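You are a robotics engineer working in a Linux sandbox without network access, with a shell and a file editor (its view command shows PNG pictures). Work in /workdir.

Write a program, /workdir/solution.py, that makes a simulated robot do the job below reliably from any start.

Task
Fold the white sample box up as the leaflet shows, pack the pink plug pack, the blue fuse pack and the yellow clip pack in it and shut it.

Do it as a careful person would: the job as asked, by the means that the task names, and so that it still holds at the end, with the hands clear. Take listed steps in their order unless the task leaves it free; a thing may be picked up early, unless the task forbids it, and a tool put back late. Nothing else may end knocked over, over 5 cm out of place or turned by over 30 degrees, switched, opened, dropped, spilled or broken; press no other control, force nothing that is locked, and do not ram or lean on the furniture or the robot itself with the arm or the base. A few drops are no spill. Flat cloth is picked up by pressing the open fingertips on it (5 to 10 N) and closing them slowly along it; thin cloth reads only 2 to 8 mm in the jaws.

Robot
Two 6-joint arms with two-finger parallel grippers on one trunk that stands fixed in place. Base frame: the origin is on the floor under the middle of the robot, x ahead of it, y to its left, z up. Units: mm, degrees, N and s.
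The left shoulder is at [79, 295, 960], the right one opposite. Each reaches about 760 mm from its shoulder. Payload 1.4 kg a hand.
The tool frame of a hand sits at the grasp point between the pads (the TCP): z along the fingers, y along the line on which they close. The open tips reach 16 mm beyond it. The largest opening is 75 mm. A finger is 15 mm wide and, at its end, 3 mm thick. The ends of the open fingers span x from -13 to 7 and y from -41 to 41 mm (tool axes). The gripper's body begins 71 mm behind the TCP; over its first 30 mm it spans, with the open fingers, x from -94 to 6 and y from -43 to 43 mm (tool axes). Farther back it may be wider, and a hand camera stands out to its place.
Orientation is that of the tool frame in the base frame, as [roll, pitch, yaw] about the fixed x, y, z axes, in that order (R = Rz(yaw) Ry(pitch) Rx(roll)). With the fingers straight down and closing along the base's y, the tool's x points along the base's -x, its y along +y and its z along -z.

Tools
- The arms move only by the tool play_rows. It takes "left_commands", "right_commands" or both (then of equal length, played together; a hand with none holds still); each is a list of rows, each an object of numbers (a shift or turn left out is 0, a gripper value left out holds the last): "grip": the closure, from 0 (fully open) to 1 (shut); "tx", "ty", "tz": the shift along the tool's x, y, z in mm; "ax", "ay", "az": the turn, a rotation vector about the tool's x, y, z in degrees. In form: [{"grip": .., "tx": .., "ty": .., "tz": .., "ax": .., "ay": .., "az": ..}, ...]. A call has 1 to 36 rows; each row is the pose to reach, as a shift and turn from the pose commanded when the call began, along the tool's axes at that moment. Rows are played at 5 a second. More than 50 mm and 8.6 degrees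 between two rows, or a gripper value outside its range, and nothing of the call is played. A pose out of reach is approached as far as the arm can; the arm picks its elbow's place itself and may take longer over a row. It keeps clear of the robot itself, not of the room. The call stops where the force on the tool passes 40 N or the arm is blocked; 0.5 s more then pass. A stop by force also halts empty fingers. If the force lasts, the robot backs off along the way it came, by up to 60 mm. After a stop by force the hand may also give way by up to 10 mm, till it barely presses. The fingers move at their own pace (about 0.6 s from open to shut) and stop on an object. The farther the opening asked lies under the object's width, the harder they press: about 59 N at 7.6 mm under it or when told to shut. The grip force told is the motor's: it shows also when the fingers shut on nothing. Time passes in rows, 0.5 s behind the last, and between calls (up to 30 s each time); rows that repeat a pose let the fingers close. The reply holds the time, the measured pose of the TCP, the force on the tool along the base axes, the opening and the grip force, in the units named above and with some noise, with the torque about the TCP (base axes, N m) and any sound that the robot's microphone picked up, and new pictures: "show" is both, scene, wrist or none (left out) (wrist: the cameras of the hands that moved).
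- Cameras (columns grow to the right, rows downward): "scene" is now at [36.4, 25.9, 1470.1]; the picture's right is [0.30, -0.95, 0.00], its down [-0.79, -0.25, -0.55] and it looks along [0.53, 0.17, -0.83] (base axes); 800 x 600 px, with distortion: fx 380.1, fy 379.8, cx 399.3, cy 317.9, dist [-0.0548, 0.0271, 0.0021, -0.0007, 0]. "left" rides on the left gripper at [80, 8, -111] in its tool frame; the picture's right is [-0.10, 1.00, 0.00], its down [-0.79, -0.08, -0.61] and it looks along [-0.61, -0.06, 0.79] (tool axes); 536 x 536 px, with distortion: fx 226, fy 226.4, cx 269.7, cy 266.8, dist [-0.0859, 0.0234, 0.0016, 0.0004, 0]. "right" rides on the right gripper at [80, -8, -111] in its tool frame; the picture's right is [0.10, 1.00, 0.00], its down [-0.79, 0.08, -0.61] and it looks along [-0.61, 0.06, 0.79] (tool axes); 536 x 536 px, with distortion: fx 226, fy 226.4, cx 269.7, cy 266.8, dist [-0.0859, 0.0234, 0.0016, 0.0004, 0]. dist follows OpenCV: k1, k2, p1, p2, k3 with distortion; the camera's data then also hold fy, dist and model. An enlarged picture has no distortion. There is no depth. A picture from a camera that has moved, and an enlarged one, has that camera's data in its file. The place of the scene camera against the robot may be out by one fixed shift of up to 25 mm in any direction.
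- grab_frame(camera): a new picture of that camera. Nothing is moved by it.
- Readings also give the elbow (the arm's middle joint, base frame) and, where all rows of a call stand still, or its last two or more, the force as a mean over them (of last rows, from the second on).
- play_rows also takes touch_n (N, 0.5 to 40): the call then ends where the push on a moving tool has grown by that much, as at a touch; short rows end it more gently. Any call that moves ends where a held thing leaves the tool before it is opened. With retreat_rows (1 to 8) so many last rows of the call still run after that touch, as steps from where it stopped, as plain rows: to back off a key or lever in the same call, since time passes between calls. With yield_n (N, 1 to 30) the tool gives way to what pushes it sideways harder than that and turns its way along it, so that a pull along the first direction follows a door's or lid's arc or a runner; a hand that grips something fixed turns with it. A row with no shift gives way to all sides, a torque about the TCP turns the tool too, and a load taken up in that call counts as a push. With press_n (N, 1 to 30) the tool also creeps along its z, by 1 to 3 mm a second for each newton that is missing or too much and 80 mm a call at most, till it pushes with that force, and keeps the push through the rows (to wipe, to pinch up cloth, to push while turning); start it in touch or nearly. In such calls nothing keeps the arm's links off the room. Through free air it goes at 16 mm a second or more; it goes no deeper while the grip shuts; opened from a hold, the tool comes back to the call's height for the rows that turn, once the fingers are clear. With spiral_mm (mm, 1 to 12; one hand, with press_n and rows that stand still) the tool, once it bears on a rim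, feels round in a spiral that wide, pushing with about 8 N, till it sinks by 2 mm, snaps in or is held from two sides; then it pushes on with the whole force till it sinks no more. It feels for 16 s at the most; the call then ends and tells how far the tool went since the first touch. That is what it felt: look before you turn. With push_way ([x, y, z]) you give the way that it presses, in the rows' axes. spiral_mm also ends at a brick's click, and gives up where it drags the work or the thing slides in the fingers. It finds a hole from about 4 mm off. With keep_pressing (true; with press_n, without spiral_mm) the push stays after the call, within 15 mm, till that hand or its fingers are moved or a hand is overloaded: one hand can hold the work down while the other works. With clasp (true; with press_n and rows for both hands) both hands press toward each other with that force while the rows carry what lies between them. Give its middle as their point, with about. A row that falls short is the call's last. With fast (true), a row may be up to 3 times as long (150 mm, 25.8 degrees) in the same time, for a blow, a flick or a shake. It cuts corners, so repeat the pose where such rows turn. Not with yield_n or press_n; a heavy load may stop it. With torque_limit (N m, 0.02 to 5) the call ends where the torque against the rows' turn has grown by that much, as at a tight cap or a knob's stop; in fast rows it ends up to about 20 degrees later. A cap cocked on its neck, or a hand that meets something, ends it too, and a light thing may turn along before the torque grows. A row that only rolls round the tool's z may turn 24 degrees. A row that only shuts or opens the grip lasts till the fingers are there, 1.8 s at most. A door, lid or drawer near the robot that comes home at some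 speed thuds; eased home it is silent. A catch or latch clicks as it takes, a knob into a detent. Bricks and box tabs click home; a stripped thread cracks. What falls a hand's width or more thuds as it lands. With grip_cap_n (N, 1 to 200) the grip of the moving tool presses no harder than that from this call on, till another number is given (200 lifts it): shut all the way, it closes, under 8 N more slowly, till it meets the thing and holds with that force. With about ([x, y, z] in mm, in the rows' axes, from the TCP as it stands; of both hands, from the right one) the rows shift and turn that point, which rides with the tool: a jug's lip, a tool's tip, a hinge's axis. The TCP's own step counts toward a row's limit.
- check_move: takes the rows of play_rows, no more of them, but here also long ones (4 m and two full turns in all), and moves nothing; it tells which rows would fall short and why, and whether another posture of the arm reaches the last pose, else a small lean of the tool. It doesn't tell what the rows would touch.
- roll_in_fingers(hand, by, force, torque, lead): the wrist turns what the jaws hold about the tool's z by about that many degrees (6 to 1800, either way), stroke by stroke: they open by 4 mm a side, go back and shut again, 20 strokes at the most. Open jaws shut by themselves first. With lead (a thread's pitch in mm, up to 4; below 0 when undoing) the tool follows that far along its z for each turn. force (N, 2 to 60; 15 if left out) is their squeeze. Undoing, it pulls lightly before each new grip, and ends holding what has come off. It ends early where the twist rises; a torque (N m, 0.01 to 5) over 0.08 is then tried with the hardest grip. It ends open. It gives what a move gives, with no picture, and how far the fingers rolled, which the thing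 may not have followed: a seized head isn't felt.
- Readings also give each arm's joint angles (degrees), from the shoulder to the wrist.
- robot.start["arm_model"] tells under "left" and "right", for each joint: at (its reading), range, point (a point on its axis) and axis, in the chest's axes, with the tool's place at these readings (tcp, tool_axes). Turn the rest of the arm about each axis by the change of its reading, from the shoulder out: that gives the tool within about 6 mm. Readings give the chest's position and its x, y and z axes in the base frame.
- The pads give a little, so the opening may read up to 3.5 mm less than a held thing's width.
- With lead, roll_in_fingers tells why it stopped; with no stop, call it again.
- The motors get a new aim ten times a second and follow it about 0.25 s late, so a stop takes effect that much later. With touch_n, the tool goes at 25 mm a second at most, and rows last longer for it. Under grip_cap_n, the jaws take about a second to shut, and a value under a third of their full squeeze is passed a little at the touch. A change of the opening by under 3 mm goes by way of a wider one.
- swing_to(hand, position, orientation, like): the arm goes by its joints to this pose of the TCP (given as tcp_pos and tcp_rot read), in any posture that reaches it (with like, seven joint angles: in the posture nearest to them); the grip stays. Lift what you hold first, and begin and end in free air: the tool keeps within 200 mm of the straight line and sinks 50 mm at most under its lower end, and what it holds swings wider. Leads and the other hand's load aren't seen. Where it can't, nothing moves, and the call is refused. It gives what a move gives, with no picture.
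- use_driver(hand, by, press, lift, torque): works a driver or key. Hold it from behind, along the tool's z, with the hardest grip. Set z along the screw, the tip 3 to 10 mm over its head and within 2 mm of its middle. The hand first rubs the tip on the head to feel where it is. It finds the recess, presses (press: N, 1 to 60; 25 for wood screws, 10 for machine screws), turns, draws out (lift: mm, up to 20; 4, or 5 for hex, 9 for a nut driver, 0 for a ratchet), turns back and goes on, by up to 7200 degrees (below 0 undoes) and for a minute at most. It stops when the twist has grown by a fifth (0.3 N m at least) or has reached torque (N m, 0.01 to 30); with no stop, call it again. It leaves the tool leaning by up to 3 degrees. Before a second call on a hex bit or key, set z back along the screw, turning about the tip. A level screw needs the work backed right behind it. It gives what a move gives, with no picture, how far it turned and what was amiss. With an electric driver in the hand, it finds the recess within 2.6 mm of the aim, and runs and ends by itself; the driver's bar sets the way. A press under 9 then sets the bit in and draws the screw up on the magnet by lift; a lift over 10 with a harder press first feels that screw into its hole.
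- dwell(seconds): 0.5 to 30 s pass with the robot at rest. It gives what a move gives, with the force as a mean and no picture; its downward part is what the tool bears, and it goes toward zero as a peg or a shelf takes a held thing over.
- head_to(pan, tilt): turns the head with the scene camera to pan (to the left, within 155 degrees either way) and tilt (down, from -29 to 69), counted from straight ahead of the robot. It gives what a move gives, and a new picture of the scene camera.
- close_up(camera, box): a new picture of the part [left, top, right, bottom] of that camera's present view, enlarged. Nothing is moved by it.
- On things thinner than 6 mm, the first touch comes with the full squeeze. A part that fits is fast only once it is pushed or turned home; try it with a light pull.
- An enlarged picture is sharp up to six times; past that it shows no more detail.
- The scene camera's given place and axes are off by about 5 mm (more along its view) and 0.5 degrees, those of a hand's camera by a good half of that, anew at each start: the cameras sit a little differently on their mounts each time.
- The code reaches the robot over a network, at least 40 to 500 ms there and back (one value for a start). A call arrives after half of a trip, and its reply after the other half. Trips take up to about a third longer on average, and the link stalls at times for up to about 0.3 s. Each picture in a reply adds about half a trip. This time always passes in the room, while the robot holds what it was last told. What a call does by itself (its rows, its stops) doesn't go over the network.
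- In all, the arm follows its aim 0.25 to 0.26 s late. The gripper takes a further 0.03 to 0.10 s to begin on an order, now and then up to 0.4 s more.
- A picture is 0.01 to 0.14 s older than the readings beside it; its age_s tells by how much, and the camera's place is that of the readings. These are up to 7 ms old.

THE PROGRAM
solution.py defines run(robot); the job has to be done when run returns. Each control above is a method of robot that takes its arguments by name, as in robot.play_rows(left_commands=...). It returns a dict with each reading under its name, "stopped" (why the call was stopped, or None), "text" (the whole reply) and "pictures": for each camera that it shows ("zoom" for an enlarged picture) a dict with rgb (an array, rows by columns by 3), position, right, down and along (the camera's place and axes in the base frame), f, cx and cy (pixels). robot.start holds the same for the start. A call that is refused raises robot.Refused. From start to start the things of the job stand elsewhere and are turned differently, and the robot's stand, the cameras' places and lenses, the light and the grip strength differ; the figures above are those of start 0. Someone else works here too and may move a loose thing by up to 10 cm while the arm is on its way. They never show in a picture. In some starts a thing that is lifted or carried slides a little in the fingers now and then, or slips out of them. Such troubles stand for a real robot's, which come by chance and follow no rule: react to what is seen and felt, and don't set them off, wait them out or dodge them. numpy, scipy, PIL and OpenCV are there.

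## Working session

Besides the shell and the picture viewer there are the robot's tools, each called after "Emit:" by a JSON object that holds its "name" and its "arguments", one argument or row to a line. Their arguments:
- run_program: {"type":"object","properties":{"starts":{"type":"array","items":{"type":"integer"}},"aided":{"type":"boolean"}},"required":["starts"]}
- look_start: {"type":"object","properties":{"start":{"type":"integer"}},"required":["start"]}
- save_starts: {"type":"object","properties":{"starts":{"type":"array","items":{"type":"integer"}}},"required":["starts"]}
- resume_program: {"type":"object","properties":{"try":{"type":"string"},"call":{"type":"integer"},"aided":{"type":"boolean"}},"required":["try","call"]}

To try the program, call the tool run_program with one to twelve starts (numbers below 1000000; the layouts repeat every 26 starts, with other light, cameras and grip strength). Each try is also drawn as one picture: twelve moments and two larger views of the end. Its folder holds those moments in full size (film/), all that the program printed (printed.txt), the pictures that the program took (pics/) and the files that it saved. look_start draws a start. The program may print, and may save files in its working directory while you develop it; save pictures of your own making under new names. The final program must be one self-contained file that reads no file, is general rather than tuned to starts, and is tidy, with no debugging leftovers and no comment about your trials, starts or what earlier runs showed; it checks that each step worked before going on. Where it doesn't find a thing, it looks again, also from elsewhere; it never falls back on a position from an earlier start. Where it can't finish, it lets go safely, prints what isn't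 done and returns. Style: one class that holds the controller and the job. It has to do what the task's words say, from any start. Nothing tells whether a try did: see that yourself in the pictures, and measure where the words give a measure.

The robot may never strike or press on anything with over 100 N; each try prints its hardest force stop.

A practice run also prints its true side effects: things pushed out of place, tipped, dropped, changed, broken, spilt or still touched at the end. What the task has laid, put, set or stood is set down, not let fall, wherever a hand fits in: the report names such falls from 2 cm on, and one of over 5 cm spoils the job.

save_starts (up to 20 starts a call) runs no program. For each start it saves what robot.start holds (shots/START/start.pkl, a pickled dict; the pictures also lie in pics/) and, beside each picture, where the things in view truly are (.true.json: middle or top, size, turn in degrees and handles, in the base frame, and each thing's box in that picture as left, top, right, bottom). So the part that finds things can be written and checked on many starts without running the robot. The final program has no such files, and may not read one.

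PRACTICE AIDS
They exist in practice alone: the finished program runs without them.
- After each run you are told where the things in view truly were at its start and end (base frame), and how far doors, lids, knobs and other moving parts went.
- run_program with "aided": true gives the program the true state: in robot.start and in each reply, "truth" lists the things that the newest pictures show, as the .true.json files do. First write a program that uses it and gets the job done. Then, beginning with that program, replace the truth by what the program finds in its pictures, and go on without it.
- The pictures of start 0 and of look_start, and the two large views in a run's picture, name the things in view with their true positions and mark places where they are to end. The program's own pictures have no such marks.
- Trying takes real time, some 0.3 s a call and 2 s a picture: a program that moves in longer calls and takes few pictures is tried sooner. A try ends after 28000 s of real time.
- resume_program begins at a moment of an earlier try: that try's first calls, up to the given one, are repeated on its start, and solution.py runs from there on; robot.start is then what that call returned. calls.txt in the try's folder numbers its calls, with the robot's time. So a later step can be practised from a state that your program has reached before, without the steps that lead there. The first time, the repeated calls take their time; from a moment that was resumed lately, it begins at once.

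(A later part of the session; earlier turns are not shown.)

```bash
cd /workdir && ls && ls src exp && wc -l src/* && cat b && cat build.py
```

```text
b
ba.pkl
ba.py
ba2.py
build.py
core.py
dev.py
dry.py
exp
kin.py
lg
log.txt
mont.py
off.py
pics
rect.py
replay.py
runs
shots
solution.py
src
start0
stiff.py
wm
exp:
base.py
e1.py
e10.py
e11.py
e12.py
e13.py
e14.py
e15.py
e16.py
e17.py
e18.py
e19.py
e2.py
e20.py
e21.py
e22.py
e23.py
e24.py
e25.py
e26.py
e27.py
e28.py
e3.py
e4.py
e5.py
e6.py
e7.py
e8.py
e9.py

src:
00_head.py
10_arm.py
15_room.py
20_see.py
30_hold.py
35_shift.py
40_fold.py
45_ears.py
90_dev.py
  142 src/00_head.py
  115 src/10_arm.py
  110 src/15_room.py
  207 src/20_see.py
   72 src/30_hold.py
   39 src/35_shift.py
  111 src/40_fold.py
   67 src/45_ears.py
   93 src/90_dev.py
  956 total
#!/bin/sh
# ./b eN [run call] [grep]
cd /workdir
if [ -n "$2" ] && [ "$2" != - ]; then python3 build.py exp/$1.py runs/$2_*/state_$3.pkl; else python3 build.py exp/$1.py; fi && python3 dry.py $4
import sys,glob,base64
parts=sorted(glob.glob('src/[0-8]*.py'))
src=''.join(open(p).read() for p in parts)
if len(sys.argv)>1:
    src+='\n'+open('src/90_dev.py').read()
    src+='\nSTATE=%r\n'%(base64.b64encode(open(sys.argv[2],'rb').read()).decode() if len(sys.argv)>2 else None)
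    src+=open(sys.argv[1]).read()
    src+='''
_run=run
def run(robot):
    try: _run(robot)
    except Stuck as e: print('STUCK',e)
'''
else: src=src.rstrip()+'\n\n\ndef run(robot):\n    BoxJob(robot).run()\n'
compile(src,'solution.py','exec')
open('solution.py','w').write(src)
open('core.py','w').write(''.join(open(p).read() for p in parts))
```

```bash
cd /workdir && cat src/00_head.py src/10_arm.py
```

```text
"""Fold the white sample box, pack the three packs in it and shut it.

Frames: "base" is the robot's; "table" lies in the table top where the flat blank was first seen; "box" rides
on the underside of the box's floor, with y toward the lid and z up. Units are mm, degrees and N.
"""
from itertools import product

import cv2
import numpy as np
from numpy.linalg import inv, norm
from scipy.ndimage import map_coordinates
from scipy.optimize import least_squares
from scipy.spatial.transform import Rotation

HANDS = ("left", "right")

# The arm's links, and its joints' ranges from the shoulder to the wrist.
SHOULDER_OUT, UPPER_ARM, FOREARM, ELBOW_BEND, WRIST_LINK = 20.0, 264.0, 252.2, 13.76, 74.0
WRIST_TO_TCP = np.array([44.0, 0.0, 166.3])
JOINT_LOW = np.array([-140.0, -88.0, 26.0, -88.0, -88.0, -118.0])
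JOINT_HIGH = np.array([140.0, 118.0, 175.0, 88.0, 88.0, 118.0])
JOINT_STIFFNESS = np.array([70.0, 70.0, 45.0, 12.5, 10.5, 10.5])  # N m / rad
MOST_GIVE = 102.0  # a call that ends with the hand much farther than this from its aim counts as blocked
PASSING_GIVE = 160.0
MOST_ROWS = 36
DOWN = np.diag([-1.0, 1.0, -1.0])
TRUNK_FRONT, TRUNK_TOP = 168.0, 875.0
FULL_OPENING = 75.0
TIP = 16.0  # how far the fingertips reach beyond the TCP

# The blank: each panel's parent, a point on its crease, the crease's axis, and its outline when flat.
CARD = 3.0
CREASE_MOMENT = 1.55  # N mm that bend one mm of crease
PANELS = {
    "floor": (None, (0, 0), (1, 0), [(-71.5, -61.5), (71.5, -61.5), (71.5, 61.5), (-71.5, 61.5)]),
    "front": ("floor", (0, -61.5), (-1, 0), [(-72.8, -61.5), (-72.8, -104.6), (72.8, -104.6), (72.8, -61.5)]),
    "rim": ("front", (0, -104.6), (-1, 0), [(-68.7, -104.6), (-68.7, -111.3), (68.7, -111.3), (68.7, -104.6)]),
    "inner": ("rim", (0, -111.3), (-1, 0),
              [(-68.7, -111.3), (-66, -151.1), (-56.7, -151.1), (-54.7, -154), (-23.7, -154), (-21.7, -151.1),
               (21.7, -151.1), (23.7, -154), (54.7, -154), (56.7, -151.1), (66, -151.1), (68.7, -111.3)]),
    "back": ("floor", (0, 61.5), (1, 0), [(71.5, 61.5), (71.5, 104.7), (-71.5, 104.7), (-71.5, 61.5)]),
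    "lid": ("back", (0, 104.7), (1, 0), [(67, 104.7), (67, 217.6), (-67, 217.6), (-67, 104.7)]),
    "flap": ("lid", (0, 217.6), (1, 0), [(62.3, 217.6), (50.7, 252), (-50.7, 252), (-62.3, 217.6)]),
}
for _side, _s in (("far", 1), ("near", -1)):
    for _name, _parent, _point, _axis, _outline in (
            ("side", "floor", (71.5, 0), (0, -1), [(71.5, -58.2), (114.5, -58.2), (114.5, 58.2), (71.5, 58.2)]),
            ("front ear", _side + " side", (94, -58.2), (-1, 0),
             [(75.6, -58.2), (75.6, -113), (103, -113), (112.6, -93), (112.6, -58.2)]),
            ("back ear", _side + " side", (94, 58.2), (1, 0),
             [(112.6, 58.2), (112.6, 88), (103, 108.4), (75.6, 108.4), (75.6, 58.2)]),
            ("wing", "lid", (67, 161), (0, -1),
             [(67, 111), (74, 112.7), (80, 116.8), (87, 123.7), (94, 134.7), (102, 149), (102, 197.2), (67, 210.2)])):
        PANELS[_side + " " + _name] = (_parent, (_s * _point[0], _point[1]), (_axis[0], _s * _axis[1]),
                                       [(_s * x, y) for x, y in _outline][::_s])
SLOTS = [[(x, -56.5), (x, -52), (x + 37, -52), (x + 37, -56.5)] for x in (-57.5, 20.5)]

# Pinching a panel: its width and the places along its crease that suit; the forces down, inward and of the grip.
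PINCHES = {"near side": (43, (0, 22, -22, 45, -45)), "far side": (43, (0, 22, -22, 45, -45)),
           "near wing": (35, (-10, 3, -27)), "far wing": (35, (10, -3, 27)),
           "flap": (34.4, (0, 20, -20, 38, -38)), "rim": (49.4, (-38, 38))}
PINCH_PUSH, PINCH_PULL, PINCH_GRIP = 22.0, 10.0, 15.0
TILTS = (0, 15, -15, 30, -30)
EAR_SWEEP = 142.0


class Stuck(Exception):
    """A step that could not be done."""


def other(hand):
    return HANDS[hand == "left"]


def turn(axis, angles):
    """The rotation about x, y or z by an angle, or by each of many."""
    k, angles = "xyz".index(axis), np.radians(angles)
    i, j = (k + 1) % 3, (k + 2) % 3
    matrix = np.zeros(np.shape(angles) + (3, 3))
    matrix[..., k, k], matrix[..., i, i], matrix[..., j, j] = 1.0, np.cos(angles), np.cos(angles)
    matrix[..., j, i], matrix[..., i, j] = np.sin(angles), -np.sin(angles)
    return matrix


def pose(position=(0, 0, 0), rotation=np.eye(3)):
    position, rotation = np.asarray(position, float), np.asarray(rotation, float)
    matrix = np.zeros(np.broadcast_shapes(position.shape[:-1], rotation.shape[:-2]) + (4, 4))
    matrix[..., :3, :3], matrix[..., :3, 3], matrix[..., 3, 3] = rotation, position, 1.0
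    return matrix


def from_step(step):
    """The pose of a shift and a rotation vector."""
    step = np.array(step, float)
    return pose(step[..., :3], Rotation.from_rotvec(step[..., 3:], degrees=True).as_matrix())


def to_step(matrix):
    return np.concatenate([matrix[..., :3, 3], Rotation.from_matrix(matrix[..., :3, :3]).as_rotvec(degrees=True)], -1)


def placed(points, rotation, point_in_tool):
    """The tool poses that bring a point of the tool to given points."""
    return pose(np.asarray(points, float) - (rotation @ np.asarray(point_in_tool, float)[..., None])[..., 0], rotation)


def apply(matrix, points):
    return np.asarray(points, float) @ matrix[:3, :3].T + matrix[:3, 3]


def unit(vectors):
    vectors = np.asarray(vectors, float)
    return vectors / np.maximum(norm(vectors, axis=-1, keepdims=True), 1e-9)


PARKED = {"left": pose([230, 430, 1000], DOWN), "right": pose([230, -430, 1000], DOWN)}


class BoxJob:
    """The controller and the job."""

    def __init__(self, robot):
        self.robot = robot
        self.reading = robot.start
        chest = np.array(robot.start["chest position"])
        self.shoulder = {h: chest + [*robot.start["arm_model"][h]["point"][0][:2], 0.0] for h in HANDS}
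        self.command = {h: self.read_pose(h) for h in HANDS}
        self.opening = {h: FULL_OPENING for h in HANDS}
        self.holder = None
        self.unsure = set()
        self.joint_error = {h: np.zeros(6) for h in HANDS}
        self.arm_base = {h: pose() for h in HANDS}
        self.mount = {h: inv(self.read_pose(h)) @ self.camera_pose(robot.start["pictures"][h]) for h in HANDS}
        self.mount_error = {h: np.zeros(6) for h in HANDS}
        self.sightings = {h: [] for h in HANDS}
        self.tip_rays = {}
        self.scene = robot.start["pictures"]["scene"]
        self.scene_base = pose()
        self.table = pose()
        self.box = pose()
        self.angle = dict.fromkeys(PANELS, 0.0)

    # ---------------------------------------------------------------- the arms

    def read_pose(self, hand):
        roll, pitch, yaw = self.reading[hand + "_tcp_rot"]
        return pose(self.reading[hand + "_tcp_pos"], turn("z", yaw) @ turn("y", pitch) @ turn("x", roll))

    def forward(self, hand, joints):
        """The tool's pose in the base frame at these joint angles."""
        q = np.radians(joints)
        upper, fore, wrist = q[..., 1], q[..., 1] + q[..., 2] - np.radians(ELBOW_BEND), q[..., 1:4].sum(-1)
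        out = SHOULDER_OUT + UPPER_ARM * np.sin(upper) + FOREARM * np.sin(fore) + WRIST_LINK * np.sin(wrist)
        up = UPPER_ARM * np.cos(upper) + FOREARM * np.cos(fore) + WRIST_LINK * np.cos(wrist)
        rotation = (turn("z", joints[..., 0]) @ turn("y", np.degrees(wrist)) @ turn("x", joints[..., 4])
                    @ turn("z", joints[..., 5]))
        centre = self.shoulder[hand] + np.stack([out * np.cos(q[..., 0]), out * np.sin(q[..., 0]), up], -1)
        return pose(centre + rotation @ WRIST_TO_TCP, rotation)

    def inverse(self, hand, poses):
        """The joint angles for poses in the base frame; out of reach, the elbow leaves its range."""
        x, z = poses[..., :3, 0], poses[..., :3, 2]
        centre = poses[..., :3, 3] - poses[..., :3, :3] @ WRIST_TO_TCP - self.shoulder[hand]
        swing = np.arctan2(centre[..., 1], centre[..., 0])
        radial = np.stack([np.cos(swing), np.sin(swing), 0 * swing], -1)
        across = np.cross([0, 0, 1], radial)
        wrist = np.arctan2((z * radial).sum(-1), z[..., 2]) % (2 * np.pi)
        lean = -np.arcsin(np.clip((z * across).sum(-1), -1, 1))
        unrolled = unit(np.cross(across, z))
        roll = np.arctan2((np.cross(unrolled, x) * z).sum(-1), (unrolled * x).sum(-1))
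        out = (centre * radial).sum(-1) - SHOULDER_OUT - WRIST_LINK * np.sin(wrist)
        up = centre[..., 2] - WRIST_LINK * np.cos(wrist)
        bend = np.arccos(np.clip((out ** 2 + up ** 2 - UPPER_ARM ** 2 - FOREARM ** 2) / (2 * UPPER_ARM * FOREARM), -1, 1))
        upper = np.arctan2(out, up) - np.arctan2(FOREARM * np.sin(bend), UPPER_ARM + FOREARM * np.cos(bend))
        elbow = bend + np.radians(ELBOW_BEND)
        return np.degrees(np.stack([swing, upper, elbow, wrist - upper - elbow, lean, roll], -1))

    def true_pose(self, hand, read):
        """Where the tool truly is in the table frame when the motors read this pose."""
        return self.arm_base[hand] @ self.forward(hand, self.inverse(hand, read) + self.joint_error[hand])

    def joints_for(self, hand, poses):
        return self.inverse(hand, inv(self.arm_base[hand]) @ poses) - self.joint_error[hand]

    def joint_room(self, hand, poses):
        """How many degrees the tightest joint has left at poses in the table frame."""
        joints = self.joints_for(hand, poses)
        return np.minimum(joints - JOINT_LOW, JOINT_HIGH - joints).min(-1)

    def where(self, hand):
        return self.true_pose(hand, self.read_pose(hand))

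    def aim(self, hand):
        return self.true_pose(hand, self.command[hand])

    def force(self, hand):
        """The force on the tool along the box's axes."""
        force = self.reading.get(hand + "_mean force") or self.reading[hand + "_wrist_force"]
        return (self.table @ self.box)[:3, :3].T @ force

    def pushing(self, hand, tools, forces, point_in_tool=(0, 0, TIP), most=MOST_GIVE):
        """The poses to ask for so that the soft arm stays at poses and pushes with forces, both in the box frame."""
        frame = inv(self.box) @ self.arm_base[hand]
        joints = self.inverse(hand, inv(frame) @ tools)
        nudged = frame @ self.forward(hand, joints[..., None, :] + np.vstack([np.zeros(6), np.eye(6)]) * 0.01)
        tips = nudged[..., :3, 3] + (nudged[..., :3, :3] * np.asarray(point_in_tool)[..., None, None, :]).sum(-1)
        levers = (tips[..., 1:, :] - tips[..., :1, :]) / 1000 / np.radians(0.01)
        turns = (levers * np.asarray(forces, float)[..., None, :]).sum(-1) / JOINT_STIFFNESS
        give = 950 * norm((levers * turns[..., None]).sum(-2), axis=-1, keepdims=True)
        return frame @ self.forward(hand, joints + np.degrees(turns) / np.maximum(give / most, 1))

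    @staticmethod
    def spread(start, poses, step, angle=7.0):
        """Poses along straight lines through the given ones, at most a row apart."""
        rows = []
        for goal in poses:
            whole = to_step(inv(start) @ goal)
            count = max(1, int(np.ceil(max(norm(whole[:3]) / step, norm(whole[3:]) / angle) - 0.05)))
            rows += list(start @ from_step(np.outer(np.arange(1, count + 1) / count, whole)))
            start = goal
        return rows

    def rows_for(self, hand, tools, step, openings):
        """The motor poses and the grips of the rows that lead through poses in the box frame."""
        rows, grips, last = [self.command[hand]], [], self.aim(hand)
        for tool, width in zip(tools, np.broadcast_to(openings, len(tools))):
            joints = self.joints_for(hand, np.array(self.spread(last, [self.box @ tool], step)))
            reachable = self.forward(hand, np.clip(joints, JOINT_LOW + 0.5, JOINT_HIGH - 0.5))
            part = self.spread(rows[-1], reachable, 46.0, 8.0)
            rows, grips, last = rows + part, grips + [1 - float(width) / FULL_OPENING] * len(part), self.box @ tool
        return rows[1:], grips

    def move(self, hand, tools, step=30.0, opening=None, rest=0, **options):
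        """Lead a hand through poses in the box frame, with one opening or one for each; False if it was stopped."""
        rows, grips = self.rows_for(hand, list(tools) or [inv(self.box) @ self.aim(hand)], step,
                                    self.opening[hand] if opening is None else opening)
        rows, grips = np.array(rows + rows[-1:] * rest), grips + grips[-1:] * rest
        self.opening[hand] = (1 - grips[-1]) * FULL_OPENING
        for first in range(0, len(rows), MOST_ROWS):
            steps = to_step(inv(self.command[hand]) @ rows[first:first + MOST_ROWS]).tolist()
            commands = [dict(zip(("tx", "ty", "tz", "ax", "ay", "az"), s), grip=g) for s, g in zip(steps, grips[first:])]
            self.reading = self.robot.play_rows(**{hand + "_commands": commands}, **options)
            self.command[hand] = rows[first:first + MOST_ROWS][-1]
            if self.reading["stopped"] or hand + " hand out of reach" in self.reading["text"]:
                self.command[hand] = self.read_pose(hand)
                self.unsure.add(hand)
            if self.reading["stopped"]:
                return False
        return True

    def swing(self, hand, goal):
        """Go by the joints to a pose in the base frame."""
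        angles = Rotation.from_matrix(goal[:3, :3]).as_euler("xyz", degrees=True)
        self.reading = self.robot.swing_to(hand=hand, position=goal[:3, 3].tolist(), orientation=angles.tolist())
        self.command[hand] = self.read_pose(hand) if self.reading["stopped"] else goal
        self.unsure.discard(hand)
```

```bash
cd /workdir && cat src/15_room.py src/20_see.py
```

```text
    # ---------------------------------------------------------------- keeping clear

    @staticmethod
    def finger_balls(opening):
        """Balls (x, y, z, radius in the tool frame) that fill the two fingers."""
        balls = []
        for back in (1.4, 5, 10, 16, 23, 31, 40, 50, 61, 74):
            radius = np.interp(back, (0, 28, 55, 75), (1.35, 3.3, 8.5, 12))
            edge = np.interp(back, (0, 61, 72), (-6, -66, -92))
            for x in np.linspace(7 - radius, edge + radius, 3 + int(back / 14)):
                balls += [(x, s * (opening / 2 + radius), 16 - back, radius) for s in (-1, 1)]
        return np.array(balls)

    def bulk(self, hand, tools, opening):
        """Centres and radii of balls that fill a hand and its forearm, for tool poses in the box frame."""
        balls = [(x, y, -86, 17) for x in (-79, -56, -32, -9) for y in (-28, 0, 28)]
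        balls += [(-44, 0, -115, 31), (-44, 0, -140, 31), (-44, 0, -166, 36), (88, 9 if hand == "left" else -9, -122, 20)]
        balls = np.vstack([self.finger_balls(opening), balls, [(x, 0, -128, 11) for x in range(-5, 70, 17)]])
        centres = balls[:, :3] @ np.swapaxes(tools[..., :3, :3], -1, -2) + tools[..., None, :3, 3]
        q = np.radians(self.inverse(hand, inv(self.arm_base[hand]) @ self.box @ tools))[..., None, :]
        upper, fore, wrist = q[..., 1], q[..., 1] + q[..., 2] - np.radians(ELBOW_BEND), q[..., 1:4].sum(-1)
        along, down, out, radii = np.array([(1, 1, 45, 36), (1, 0.5, 35, 32), (1, 0, 0, 42), (0.8, 0, 0, 40),
                                            (0.6, 0, 0, 40), (0.4, 0, 0, 40)]).T
        reach = (SHOULDER_OUT + UPPER_ARM * np.sin(upper) + along * FOREARM * np.sin(fore)
                 + down * WRIST_LINK * np.sin(wrist) - out * np.cos(wrist))
        up = (UPPER_ARM * np.cos(upper) + along * FOREARM * np.cos(fore)
              + down * WRIST_LINK * np.cos(wrist) + out * np.sin(wrist))
        arm = self.shoulder[hand] + np.stack([reach * np.cos(q[..., 0]), reach * np.sin(q[..., 0]), up], -1)
        return np.concatenate([centres, apply(inv(self.box) @ self.arm_base[hand], arm)], -2), np.r_[balls[:, 3], radii]

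    @staticmethod
    def gap(one, other):
        """The least distance between two sets of balls; the first may hold many poses."""
        (a, ra), (b, rb) = one, other
        squares = (a ** 2).sum(-1)[..., None] + (b ** 2).sum(-1) - 2 * a @ b.T
        return (np.sqrt(np.maximum(squares, 0)) - rb - ra[:, None]).min((-1, -2))

    def panel_pose(self, name, angles=None):
        """What takes a panel from the flat blank to its place in the box frame."""
        parent, point, axis, _ = PANELS[name]
        if parent is None:
            return pose()
        crease = pose([*point, CARD / 2], turn("z", np.degrees(np.arctan2(axis[1], axis[0]))))
        angle = {**self.angle, **(angles or {})}[name]
        return self.panel_pose(parent, angles) @ crease @ pose(rotation=turn("x", angle)) @ inv(crease)

    @staticmethod
    def beside(name, points):
        """How far points of the flat blank's plane lie outside a panel's outline."""
        corners = cv2.convexHull(np.float32(PANELS[name][3]))[:, 0]
        normals = unit(np.roll(corners, -1, 0) - corners)[:, ::-1] * [1, -1]
        return (points[..., :2] @ normals.T - (corners * normals).sum(1)).max(-1)

    def card_gap(self, bulk, names=PANELS, angles=None):
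        """The least distance from a hand's balls to some panels."""
        gaps = []
        for name in names:
            local = apply(inv(self.panel_pose(name, angles)), bulk[0])
            gaps.append(np.hypot(np.maximum(self.beside(name, local), 0), local[..., 2] - CARD / 2) - CARD / 2 - bulk[1])
        return np.min(gaps, (0, -1))

    def world_gap(self, bulk):
        """The least distance from a hand's balls to the robot's trunk and to what stands around the box."""
        centres, radii = apply(self.box, bulk[0]), bulk[1]
        base = apply(self.table, centres)
        trunk = np.hypot(np.maximum(base[..., 0] - TRUNK_FRONT, 0), np.maximum(base[..., 2] - TRUNK_TOP, 0))
        clutter = np.interp(norm(centres[..., :2], axis=-1), (150, 160, 290, 300), (0, 20, 20, 65))
        above = np.where(radii > 10, centres[..., 2] - clutter, np.inf)
        behind = 150 + 0.3 * centres[..., 2] - centres[..., 0]
        return (np.min([trunk, above, behind], 0) - radii).min(-1)

    def other_gap(self, hand, bulk):
        """The least distance from a hand's balls to the other hand, as it stands and as it is aimed."""
        hand = other(hand)
        return np.min([self.gap(bulk, self.bulk(hand, inv(self.box) @ tool, self.opening[hand]))
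                       for tool in (self.where(hand), self.aim(hand))], 0)

    def reach_room(self, hand, tools):
        """How much room the joints have at poses in the box frame, weighed like a distance."""
        joints = self.joints_for(hand, self.box @ tools)
        return (np.minimum(joints - JOINT_LOW, JOINT_HIGH - joints) * [3, 3, 0.8, 3, 3, 3]).min(-1)

    def box_top(self):
        return max(apply(self.panel_pose(n), np.c_[p[3], np.zeros(len(p[3]))])[:, 2].max() for n, p in PANELS.items())

    def travel(self, hand, goal, opening):
        """Go up, over the box and the other hand, and down to a pose in the box frame."""
        if self.holder == hand:
            self.let_up(hand)
        if hand in self.unsure or norm((self.command[hand] - self.read_pose(hand))[:3, 3]) > 9:
            self.swing(hand, pose([0, 0, 10]) @ self.read_pose(hand))
        start, frame = inv(self.box) @ self.aim(hand), inv(self.box) @ self.arm_base[hand]
        parked = self.inverse(hand, PARKED[hand]) + self.joint_error[hand]
        ways = []
        for detour in (0.0, 0.3, 0.6, 1.0):
            ends = [pose([0, 0, max(0, max(self.box_top(), 20) + 55 - p[2, 3])]) @ p for p in (start, goal)]
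            a, b = np.clip(self.inverse(hand, inv(frame) @ ends), JOINT_LOW + 2, JOINT_HIGH - 2)
            t = np.linspace(0, 1, 2 + int((abs(a - b).max() + detour * abs(a - parked).max()) / 14))[:, None]
            way = frame @ self.forward(hand, a + (b - a) * t + 4 * t * (1 - t) * detour * (parked - (a + b) / 2))
            bulk = self.bulk(hand, way, max(opening, self.opening[hand]))
            gaps = np.min([self.world_gap(bulk), self.other_gap(hand, bulk) - 10, self.card_gap(bulk)], 0)
            ways.append((min(gaps.min(), gaps[0] - 2, gaps[-1] - 2, 15), -detour, list(way)))
        way = max(ways, key=lambda w: w[:2])[2] + [goal]
        if not self.move(hand, way, 40.0, [self.opening[hand]] + [opening] * (len(way) - 1)):
            raise Stuck("the %s hand was stopped on its way" % hand)

    def park(self, hand):
        if norm(self.command[hand][:3, 3] - PARKED[hand][:3, 3]) > 30:
            self.travel(hand, inv(self.box) @ self.true_pose(hand, PARKED[hand]), self.opening[hand])

    # ---------------------------------------------------------------- the cameras

    @staticmethod
    def camera_pose(picture):
        axes = np.array([picture["right"], picture["down"], picture["along"]], float).T
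        return pose(picture["position"], Rotation.from_matrix(axes).as_matrix())

    @staticmethod
    def project(picture, camera, points):
        local = (np.asarray(points, float) - camera[:3, 3]) @ camera[:3, :3]
        depth = np.maximum(local[..., 2], 0.35 * norm(local, axis=-1))
        x, y = local[..., 0] / depth, local[..., 1] / depth
        if picture.get("dist") is not None:
            k1, k2, p1, p2, k3 = picture["dist"]
            r2 = x * x + y * y
            k = 1 + r2 * (k1 + r2 * (k2 + r2 * k3))
            x, y = x * k + 2 * p1 * x * y + p2 * (r2 + 2 * x * x), y * k + p1 * (r2 + 2 * y * y) + 2 * p2 * x * y
        return np.stack([picture["f"] * x + picture["cx"], picture.get("fy", picture["f"]) * y + picture["cy"]], -1)

    @staticmethod
    def whiteness(picture, blur):
        return cv2.GaussianBlur(np.asarray(picture["rgb"]).min(2).astype(np.float32), (0, 0), blur)

    @staticmethod
    def sample(image, pixels):
        return map_coordinates(image, [pixels[..., 1], pixels[..., 0]], order=1, mode="nearest")

    def top_view(self, picture, camera, image, xs, ys, height):
        """The image as seen from straight above on a level plane: rows along y, columns along x."""
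        x, y = np.meshgrid(xs, ys)
        pixels = self.project(picture, camera, np.stack([x, y, np.full(x.shape, height)], -1)).astype(np.float32)
        return cv2.remap(image, pixels[..., 0], pixels[..., 1], cv2.INTER_LINEAR)

    def enlarge(self, points):
        """An enlarged scene picture that holds these points of the table frame, and its camera in that frame."""
        pixels = self.project(self.scene, self.scene_base @ self.camera_pose(self.scene), points)
        size = np.array(self.scene["rgb"].shape[1::-1])
        half = size * np.clip((np.ptp(pixels, axis=0) / size).max() * 0.55, 1 / 12, 0.5)
        middle = np.clip((pixels.min(0) + pixels.max(0)) / 2, half, size - half)
        reply = self.robot.close_up(camera="scene", box=[int(v) for v in (*(middle - half), *(middle + half))])
        picture = reply["pictures"]["zoom"]
        return picture, self.scene_base @ self.camera_pose(picture)

    def hand_view(self, hand):
        """A picture of a hand's camera, and that camera in the table frame."""
        picture = self.robot.grab_frame(camera=hand)["pictures"][hand]
        read = self.camera_pose(picture) @ inv(self.mount[hand])
        return picture, self.true_pose(hand, read) @ self.mount[hand] @ from_step(self.mount_error[hand])

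    # ---------------------------------------------------------------- finding the flat blank

    @staticmethod
    def blank_mask(xs, ys, yaw=0.0):
        """Which cells of a grid the flat blank covers."""
        mask = np.zeros((len(ys), len(xs)), np.uint8)
        for _, _, _, outline in PANELS.values():
            corners = (np.array(outline) @ turn("z", yaw)[:2, :2].T - [xs[0], ys[0]]) / (xs[1] - xs[0])
            cv2.fillPoly(mask, [np.round(corners * 16).astype(np.int32)], 1, shift=4)
        return mask

    @staticmethod
    def rim_points(outline, spacing):
        """Points along an outline, and their outward normals."""
        corners = np.c_[outline, np.zeros(len(outline))]
        points, normals = [], []
        for a, b in zip(corners, np.roll(corners, -1, 0)):
            count = int(norm(b - a) / spacing)
            points += [a + (b - a) * (k + 0.5) / count for k in range(count)]
            normals += [np.cross(unit(b - a), [0, 0, 1])] * count
        return np.array(points), np.array(normals)

    def blank_edges(self):
        """The cut edges of the flat blank."""
        grid = np.arange(-300, 300, 0.5)
        mask = self.blank_mask(grid, grid)
        points, normals = map(np.vstack, zip(*[self.rim_points(p[3], 4.0) for p in PANELS.values()]))
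        beyond = np.round((points + 1.5 * normals + 300) * 2).astype(int)
        cut = mask[beyond[:, 1], beyond[:, 0]] == 0
        return map(np.vstack, zip((points[cut], normals[cut]), *[self.rim_points(slot, 4.0) for slot in SLOTS]))

    def search_blank(self, picture):
        """The blank's rough pose in the base frame, and how well its shape matches there."""
        camera, image = self.camera_pose(picture), self.whiteness(picture, 1.0)
        xs, ys, grid = np.arange(0, 1000, 6.0), np.arange(-700, 800, 6.0), np.arange(-282, 283, 6.0)
        heights = np.arange(600, 901, 30.0)
        views = [self.top_view(picture, camera, image, xs, ys, z) for z in heights]
        best = (0.0, None)
        for yaw in range(-60, 61, 4):
            inside = self.blank_mask(grid, grid, yaw)
            around = cv2.dilate(inside, np.ones((7, 7), np.uint8)) - inside
            rim = inside - cv2.erode(inside, np.ones((7, 7), np.uint8))
            kernel = (inside / inside.sum() + rim / rim.sum() - 2 * around / around.sum()).astype(np.float32) / 2
            for z, view in zip(heights, views):
                _, score, _, (col, row) = cv2.minMaxLoc(cv2.filter2D(view, -1, kernel, borderType=cv2.BORDER_REPLICATE))
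                if score > best[0]:
                    best = (score, pose([xs[col], ys[row], z - CARD], turn("z", yaw)))
        return best

    def fit_blank(self, picture, camera, slack, on_hand=False):
        """The camera's pose against the flat blank, from a guess; also the share of its edges that were found."""
        points, normals = self.blank_edges()
        size = np.array(picture["rgb"].shape[1::-1])

        def outline(guess, every=1):
            at, out = points[::every].copy(), normals[::every]
            at[:, 2] = np.where(((guess[:3, 3] - at) * out).sum(1) > 0, 0.0, CARD)
            pixels = self.project(picture, guess, at)
            along = unit(self.project(picture, guess, at + np.cross([0, 0, 0.5], out)) - pixels)
            seen = ((pixels > 6) & (pixels < size - 6)).all(1)
            if on_hand:
                seen &= ~self.behind_own_hand(picture, pixels)
            return at[seen], pixels[seen], along[seen, ::-1] * [-1, 1]

        def contrast(guess):
            _, pixels, out = outline(guess, 3)
            return np.clip(self.sample(soft, pixels - 5 * out) - self.sample(soft, pixels + 5 * out), -20, 80).sum()

        soft, sharp = self.whiteness(picture, 3.0), self.whiteness(picture, 0.7)
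        tries = np.linspace(-slack, slack, 13)
        camera = max((camera @ from_step([0, 0, 0, x, y, z]) for x in tries for y in tries for z in (-3, 0, 3)),
                     key=contrast)
        for reach in (14, 10, 6, 3, 3):
            at, pixels, out = outline(camera)
            offsets = np.arange(-reach, reach + 0.01, 0.25)
            line = pixels[:, None] + out[:, None] * offsets[:, None]
            fall = self.sample(sharp, line - out[:, None]) - self.sample(sharp, line + out[:, None])
            pick = (fall * np.exp(-(offsets / max(1.7 * reach, 12)) ** 2)).argmax(1)
            found = (fall.max(1) > 15) & (pick > 0) & (pick < len(offsets) - 1)
            if found.sum() < 40:
                return camera, 0.0
            edge = line[found, pick[found]]
            fit = least_squares(lambda s: ((self.project(picture, camera @ from_step(s), at[found]) - edge)
                                           * out[found]).sum(1), np.zeros(6), loss="cauchy", f_scale=reach / 6)
            camera = camera @ from_step(fit.x)
        return camera, (abs(fit.fun) < 1.5).sum() / len(at)

    @staticmethod
    def behind_own_hand(picture, pixels):
        """Which pixels of a hand's camera its own gripper may cover."""
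        x, y = abs(pixels[..., 0] - picture["cx"]) / picture["f"], (pixels[..., 1] - picture["cy"]) / picture["f"]
        return (y > -0.19) & (x < 0.52 + y)

    def find_blank(self):
        """Find the flat blank with the scene camera and lay the table frame on it."""
        for pan, tilt in ((8, 58), (35, 58), (-25, 58), (8, 42)):
            self.reading = self.robot.head_to(pan=pan, tilt=tilt)
            self.scene = self.reading["pictures"]["scene"]
            score, guess = self.search_blank(self.scene)
            if score < 15:
                continue
            self.scene_base = inv(guess)
            picture, camera = self.enlarge([(x, y, 0) for x in (-125, 125) for y in (-165, 260)])
            camera, share = self.fit_blank(picture, camera, 1.2)
            if share > 0.6:
                self.scene_base = camera @ inv(self.camera_pose(picture))
                seen = inv(self.scene_base)
                self.table = pose(seen[:3, 3], turn("z", np.degrees(np.arctan2(seen[1, 0], seen[0, 0]))))
                self.arm_base = {h: inv(self.table) for h in HANDS}
                return
        raise Stuck("the flat box was not found")

    # ---------------------------------------------------------------- learning where the hands truly are

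    def sight_fingertips(self, hand):
        """Note the rays from a hand's camera to its open fingertips, seen against the white card."""
        view = self.robot.start["pictures"][hand]
        half = self.reading[hand + "_gripper_width"] / 2 + 1.4
        tips = np.array([[6.5, -half, 15.5], [6.5, half, 15.5]])
        middle = self.project(view, self.mount[hand], tips).mean(0)
        reply = self.robot.close_up(camera=hand, box=[int(v) for v in (*(middle - 85), *(middle + 85))])
        picture = reply["pictures"]["zoom"]
        image, rays = self.whiteness(picture, 0.7), []
        for u, v in self.project(picture, self.mount[hand], tips):
            cols, rows = np.arange(u - 40, u + 40, 0.25), np.arange(v - 40, v + 50, 0.25)
            patch = self.sample(image, np.stack(np.meshgrid(cols, rows), -1))
            dark, light = np.percentile(patch, (3, 70))
            _, labels, stats, _ = cv2.connectedComponentsWithStats((patch < (dark + light) / 2).astype(np.uint8))
            finger = 1 + stats[1:, cv2.CC_STAT_AREA].argmax()
            top = stats[finger, cv2.CC_STAT_TOP]
            across = cols[labels[min(top + 32, len(rows) - 1)] == finger]
            if top == 0 or light - dark < 40 or not 32 <= len(across) <= 100:
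                return False
            rays.append([(across.mean() - picture["cx"]) / picture["f"], (rows[top] - picture["cy"]) / picture["f"]])
        self.tip_rays[hand] = tips, np.array(rays)
        return True

    def fit_arm(self, hand):
        """Fit the errors of an arm's joints, base and camera mount to all its sightings of the blank."""
        reads, cameras = map(np.array, zip(*self.sightings[hand]))
        joints = self.inverse(hand, reads)
        usual = np.array([0.7, 0.7, 1, 4, 4, 4, 20, 20, 20, 0.6, 0.6, 1.2, 2.5, 2.5, 2.5, 0.3, 0.3, 0.3])
        shoulder = pose(self.shoulder[hand])

        def misfit(scaled):
            errors = scaled * usual
            self.joint_error[hand], self.mount_error[hand] = errors[:6], errors[12:]
            self.arm_base[hand] = inv(self.table) @ shoulder @ from_step(errors[6:12]) @ inv(shoulder)
            tool_in_camera = inv(self.mount[hand] @ from_step(errors[12:]))
            tools = self.arm_base[hand] @ self.forward(hand, joints + errors[:6])
            parts = [(to_step(inv(tools) @ cameras @ tool_in_camera) / [1, 1, 1, 0.3, 0.3, 0.3]).ravel(), scaled]
            if hand in self.tip_rays:
                tips = apply(tool_in_camera, self.tip_rays[hand][0])
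                parts.append((tips[:, :2] / tips[:, 2:] - self.tip_rays[hand][1]).ravel() / 0.001)
            return np.concatenate(parts)

        return misfit(least_squares(misfit, np.zeros(18), loss="soft_l1", f_scale=3.0).x)
```

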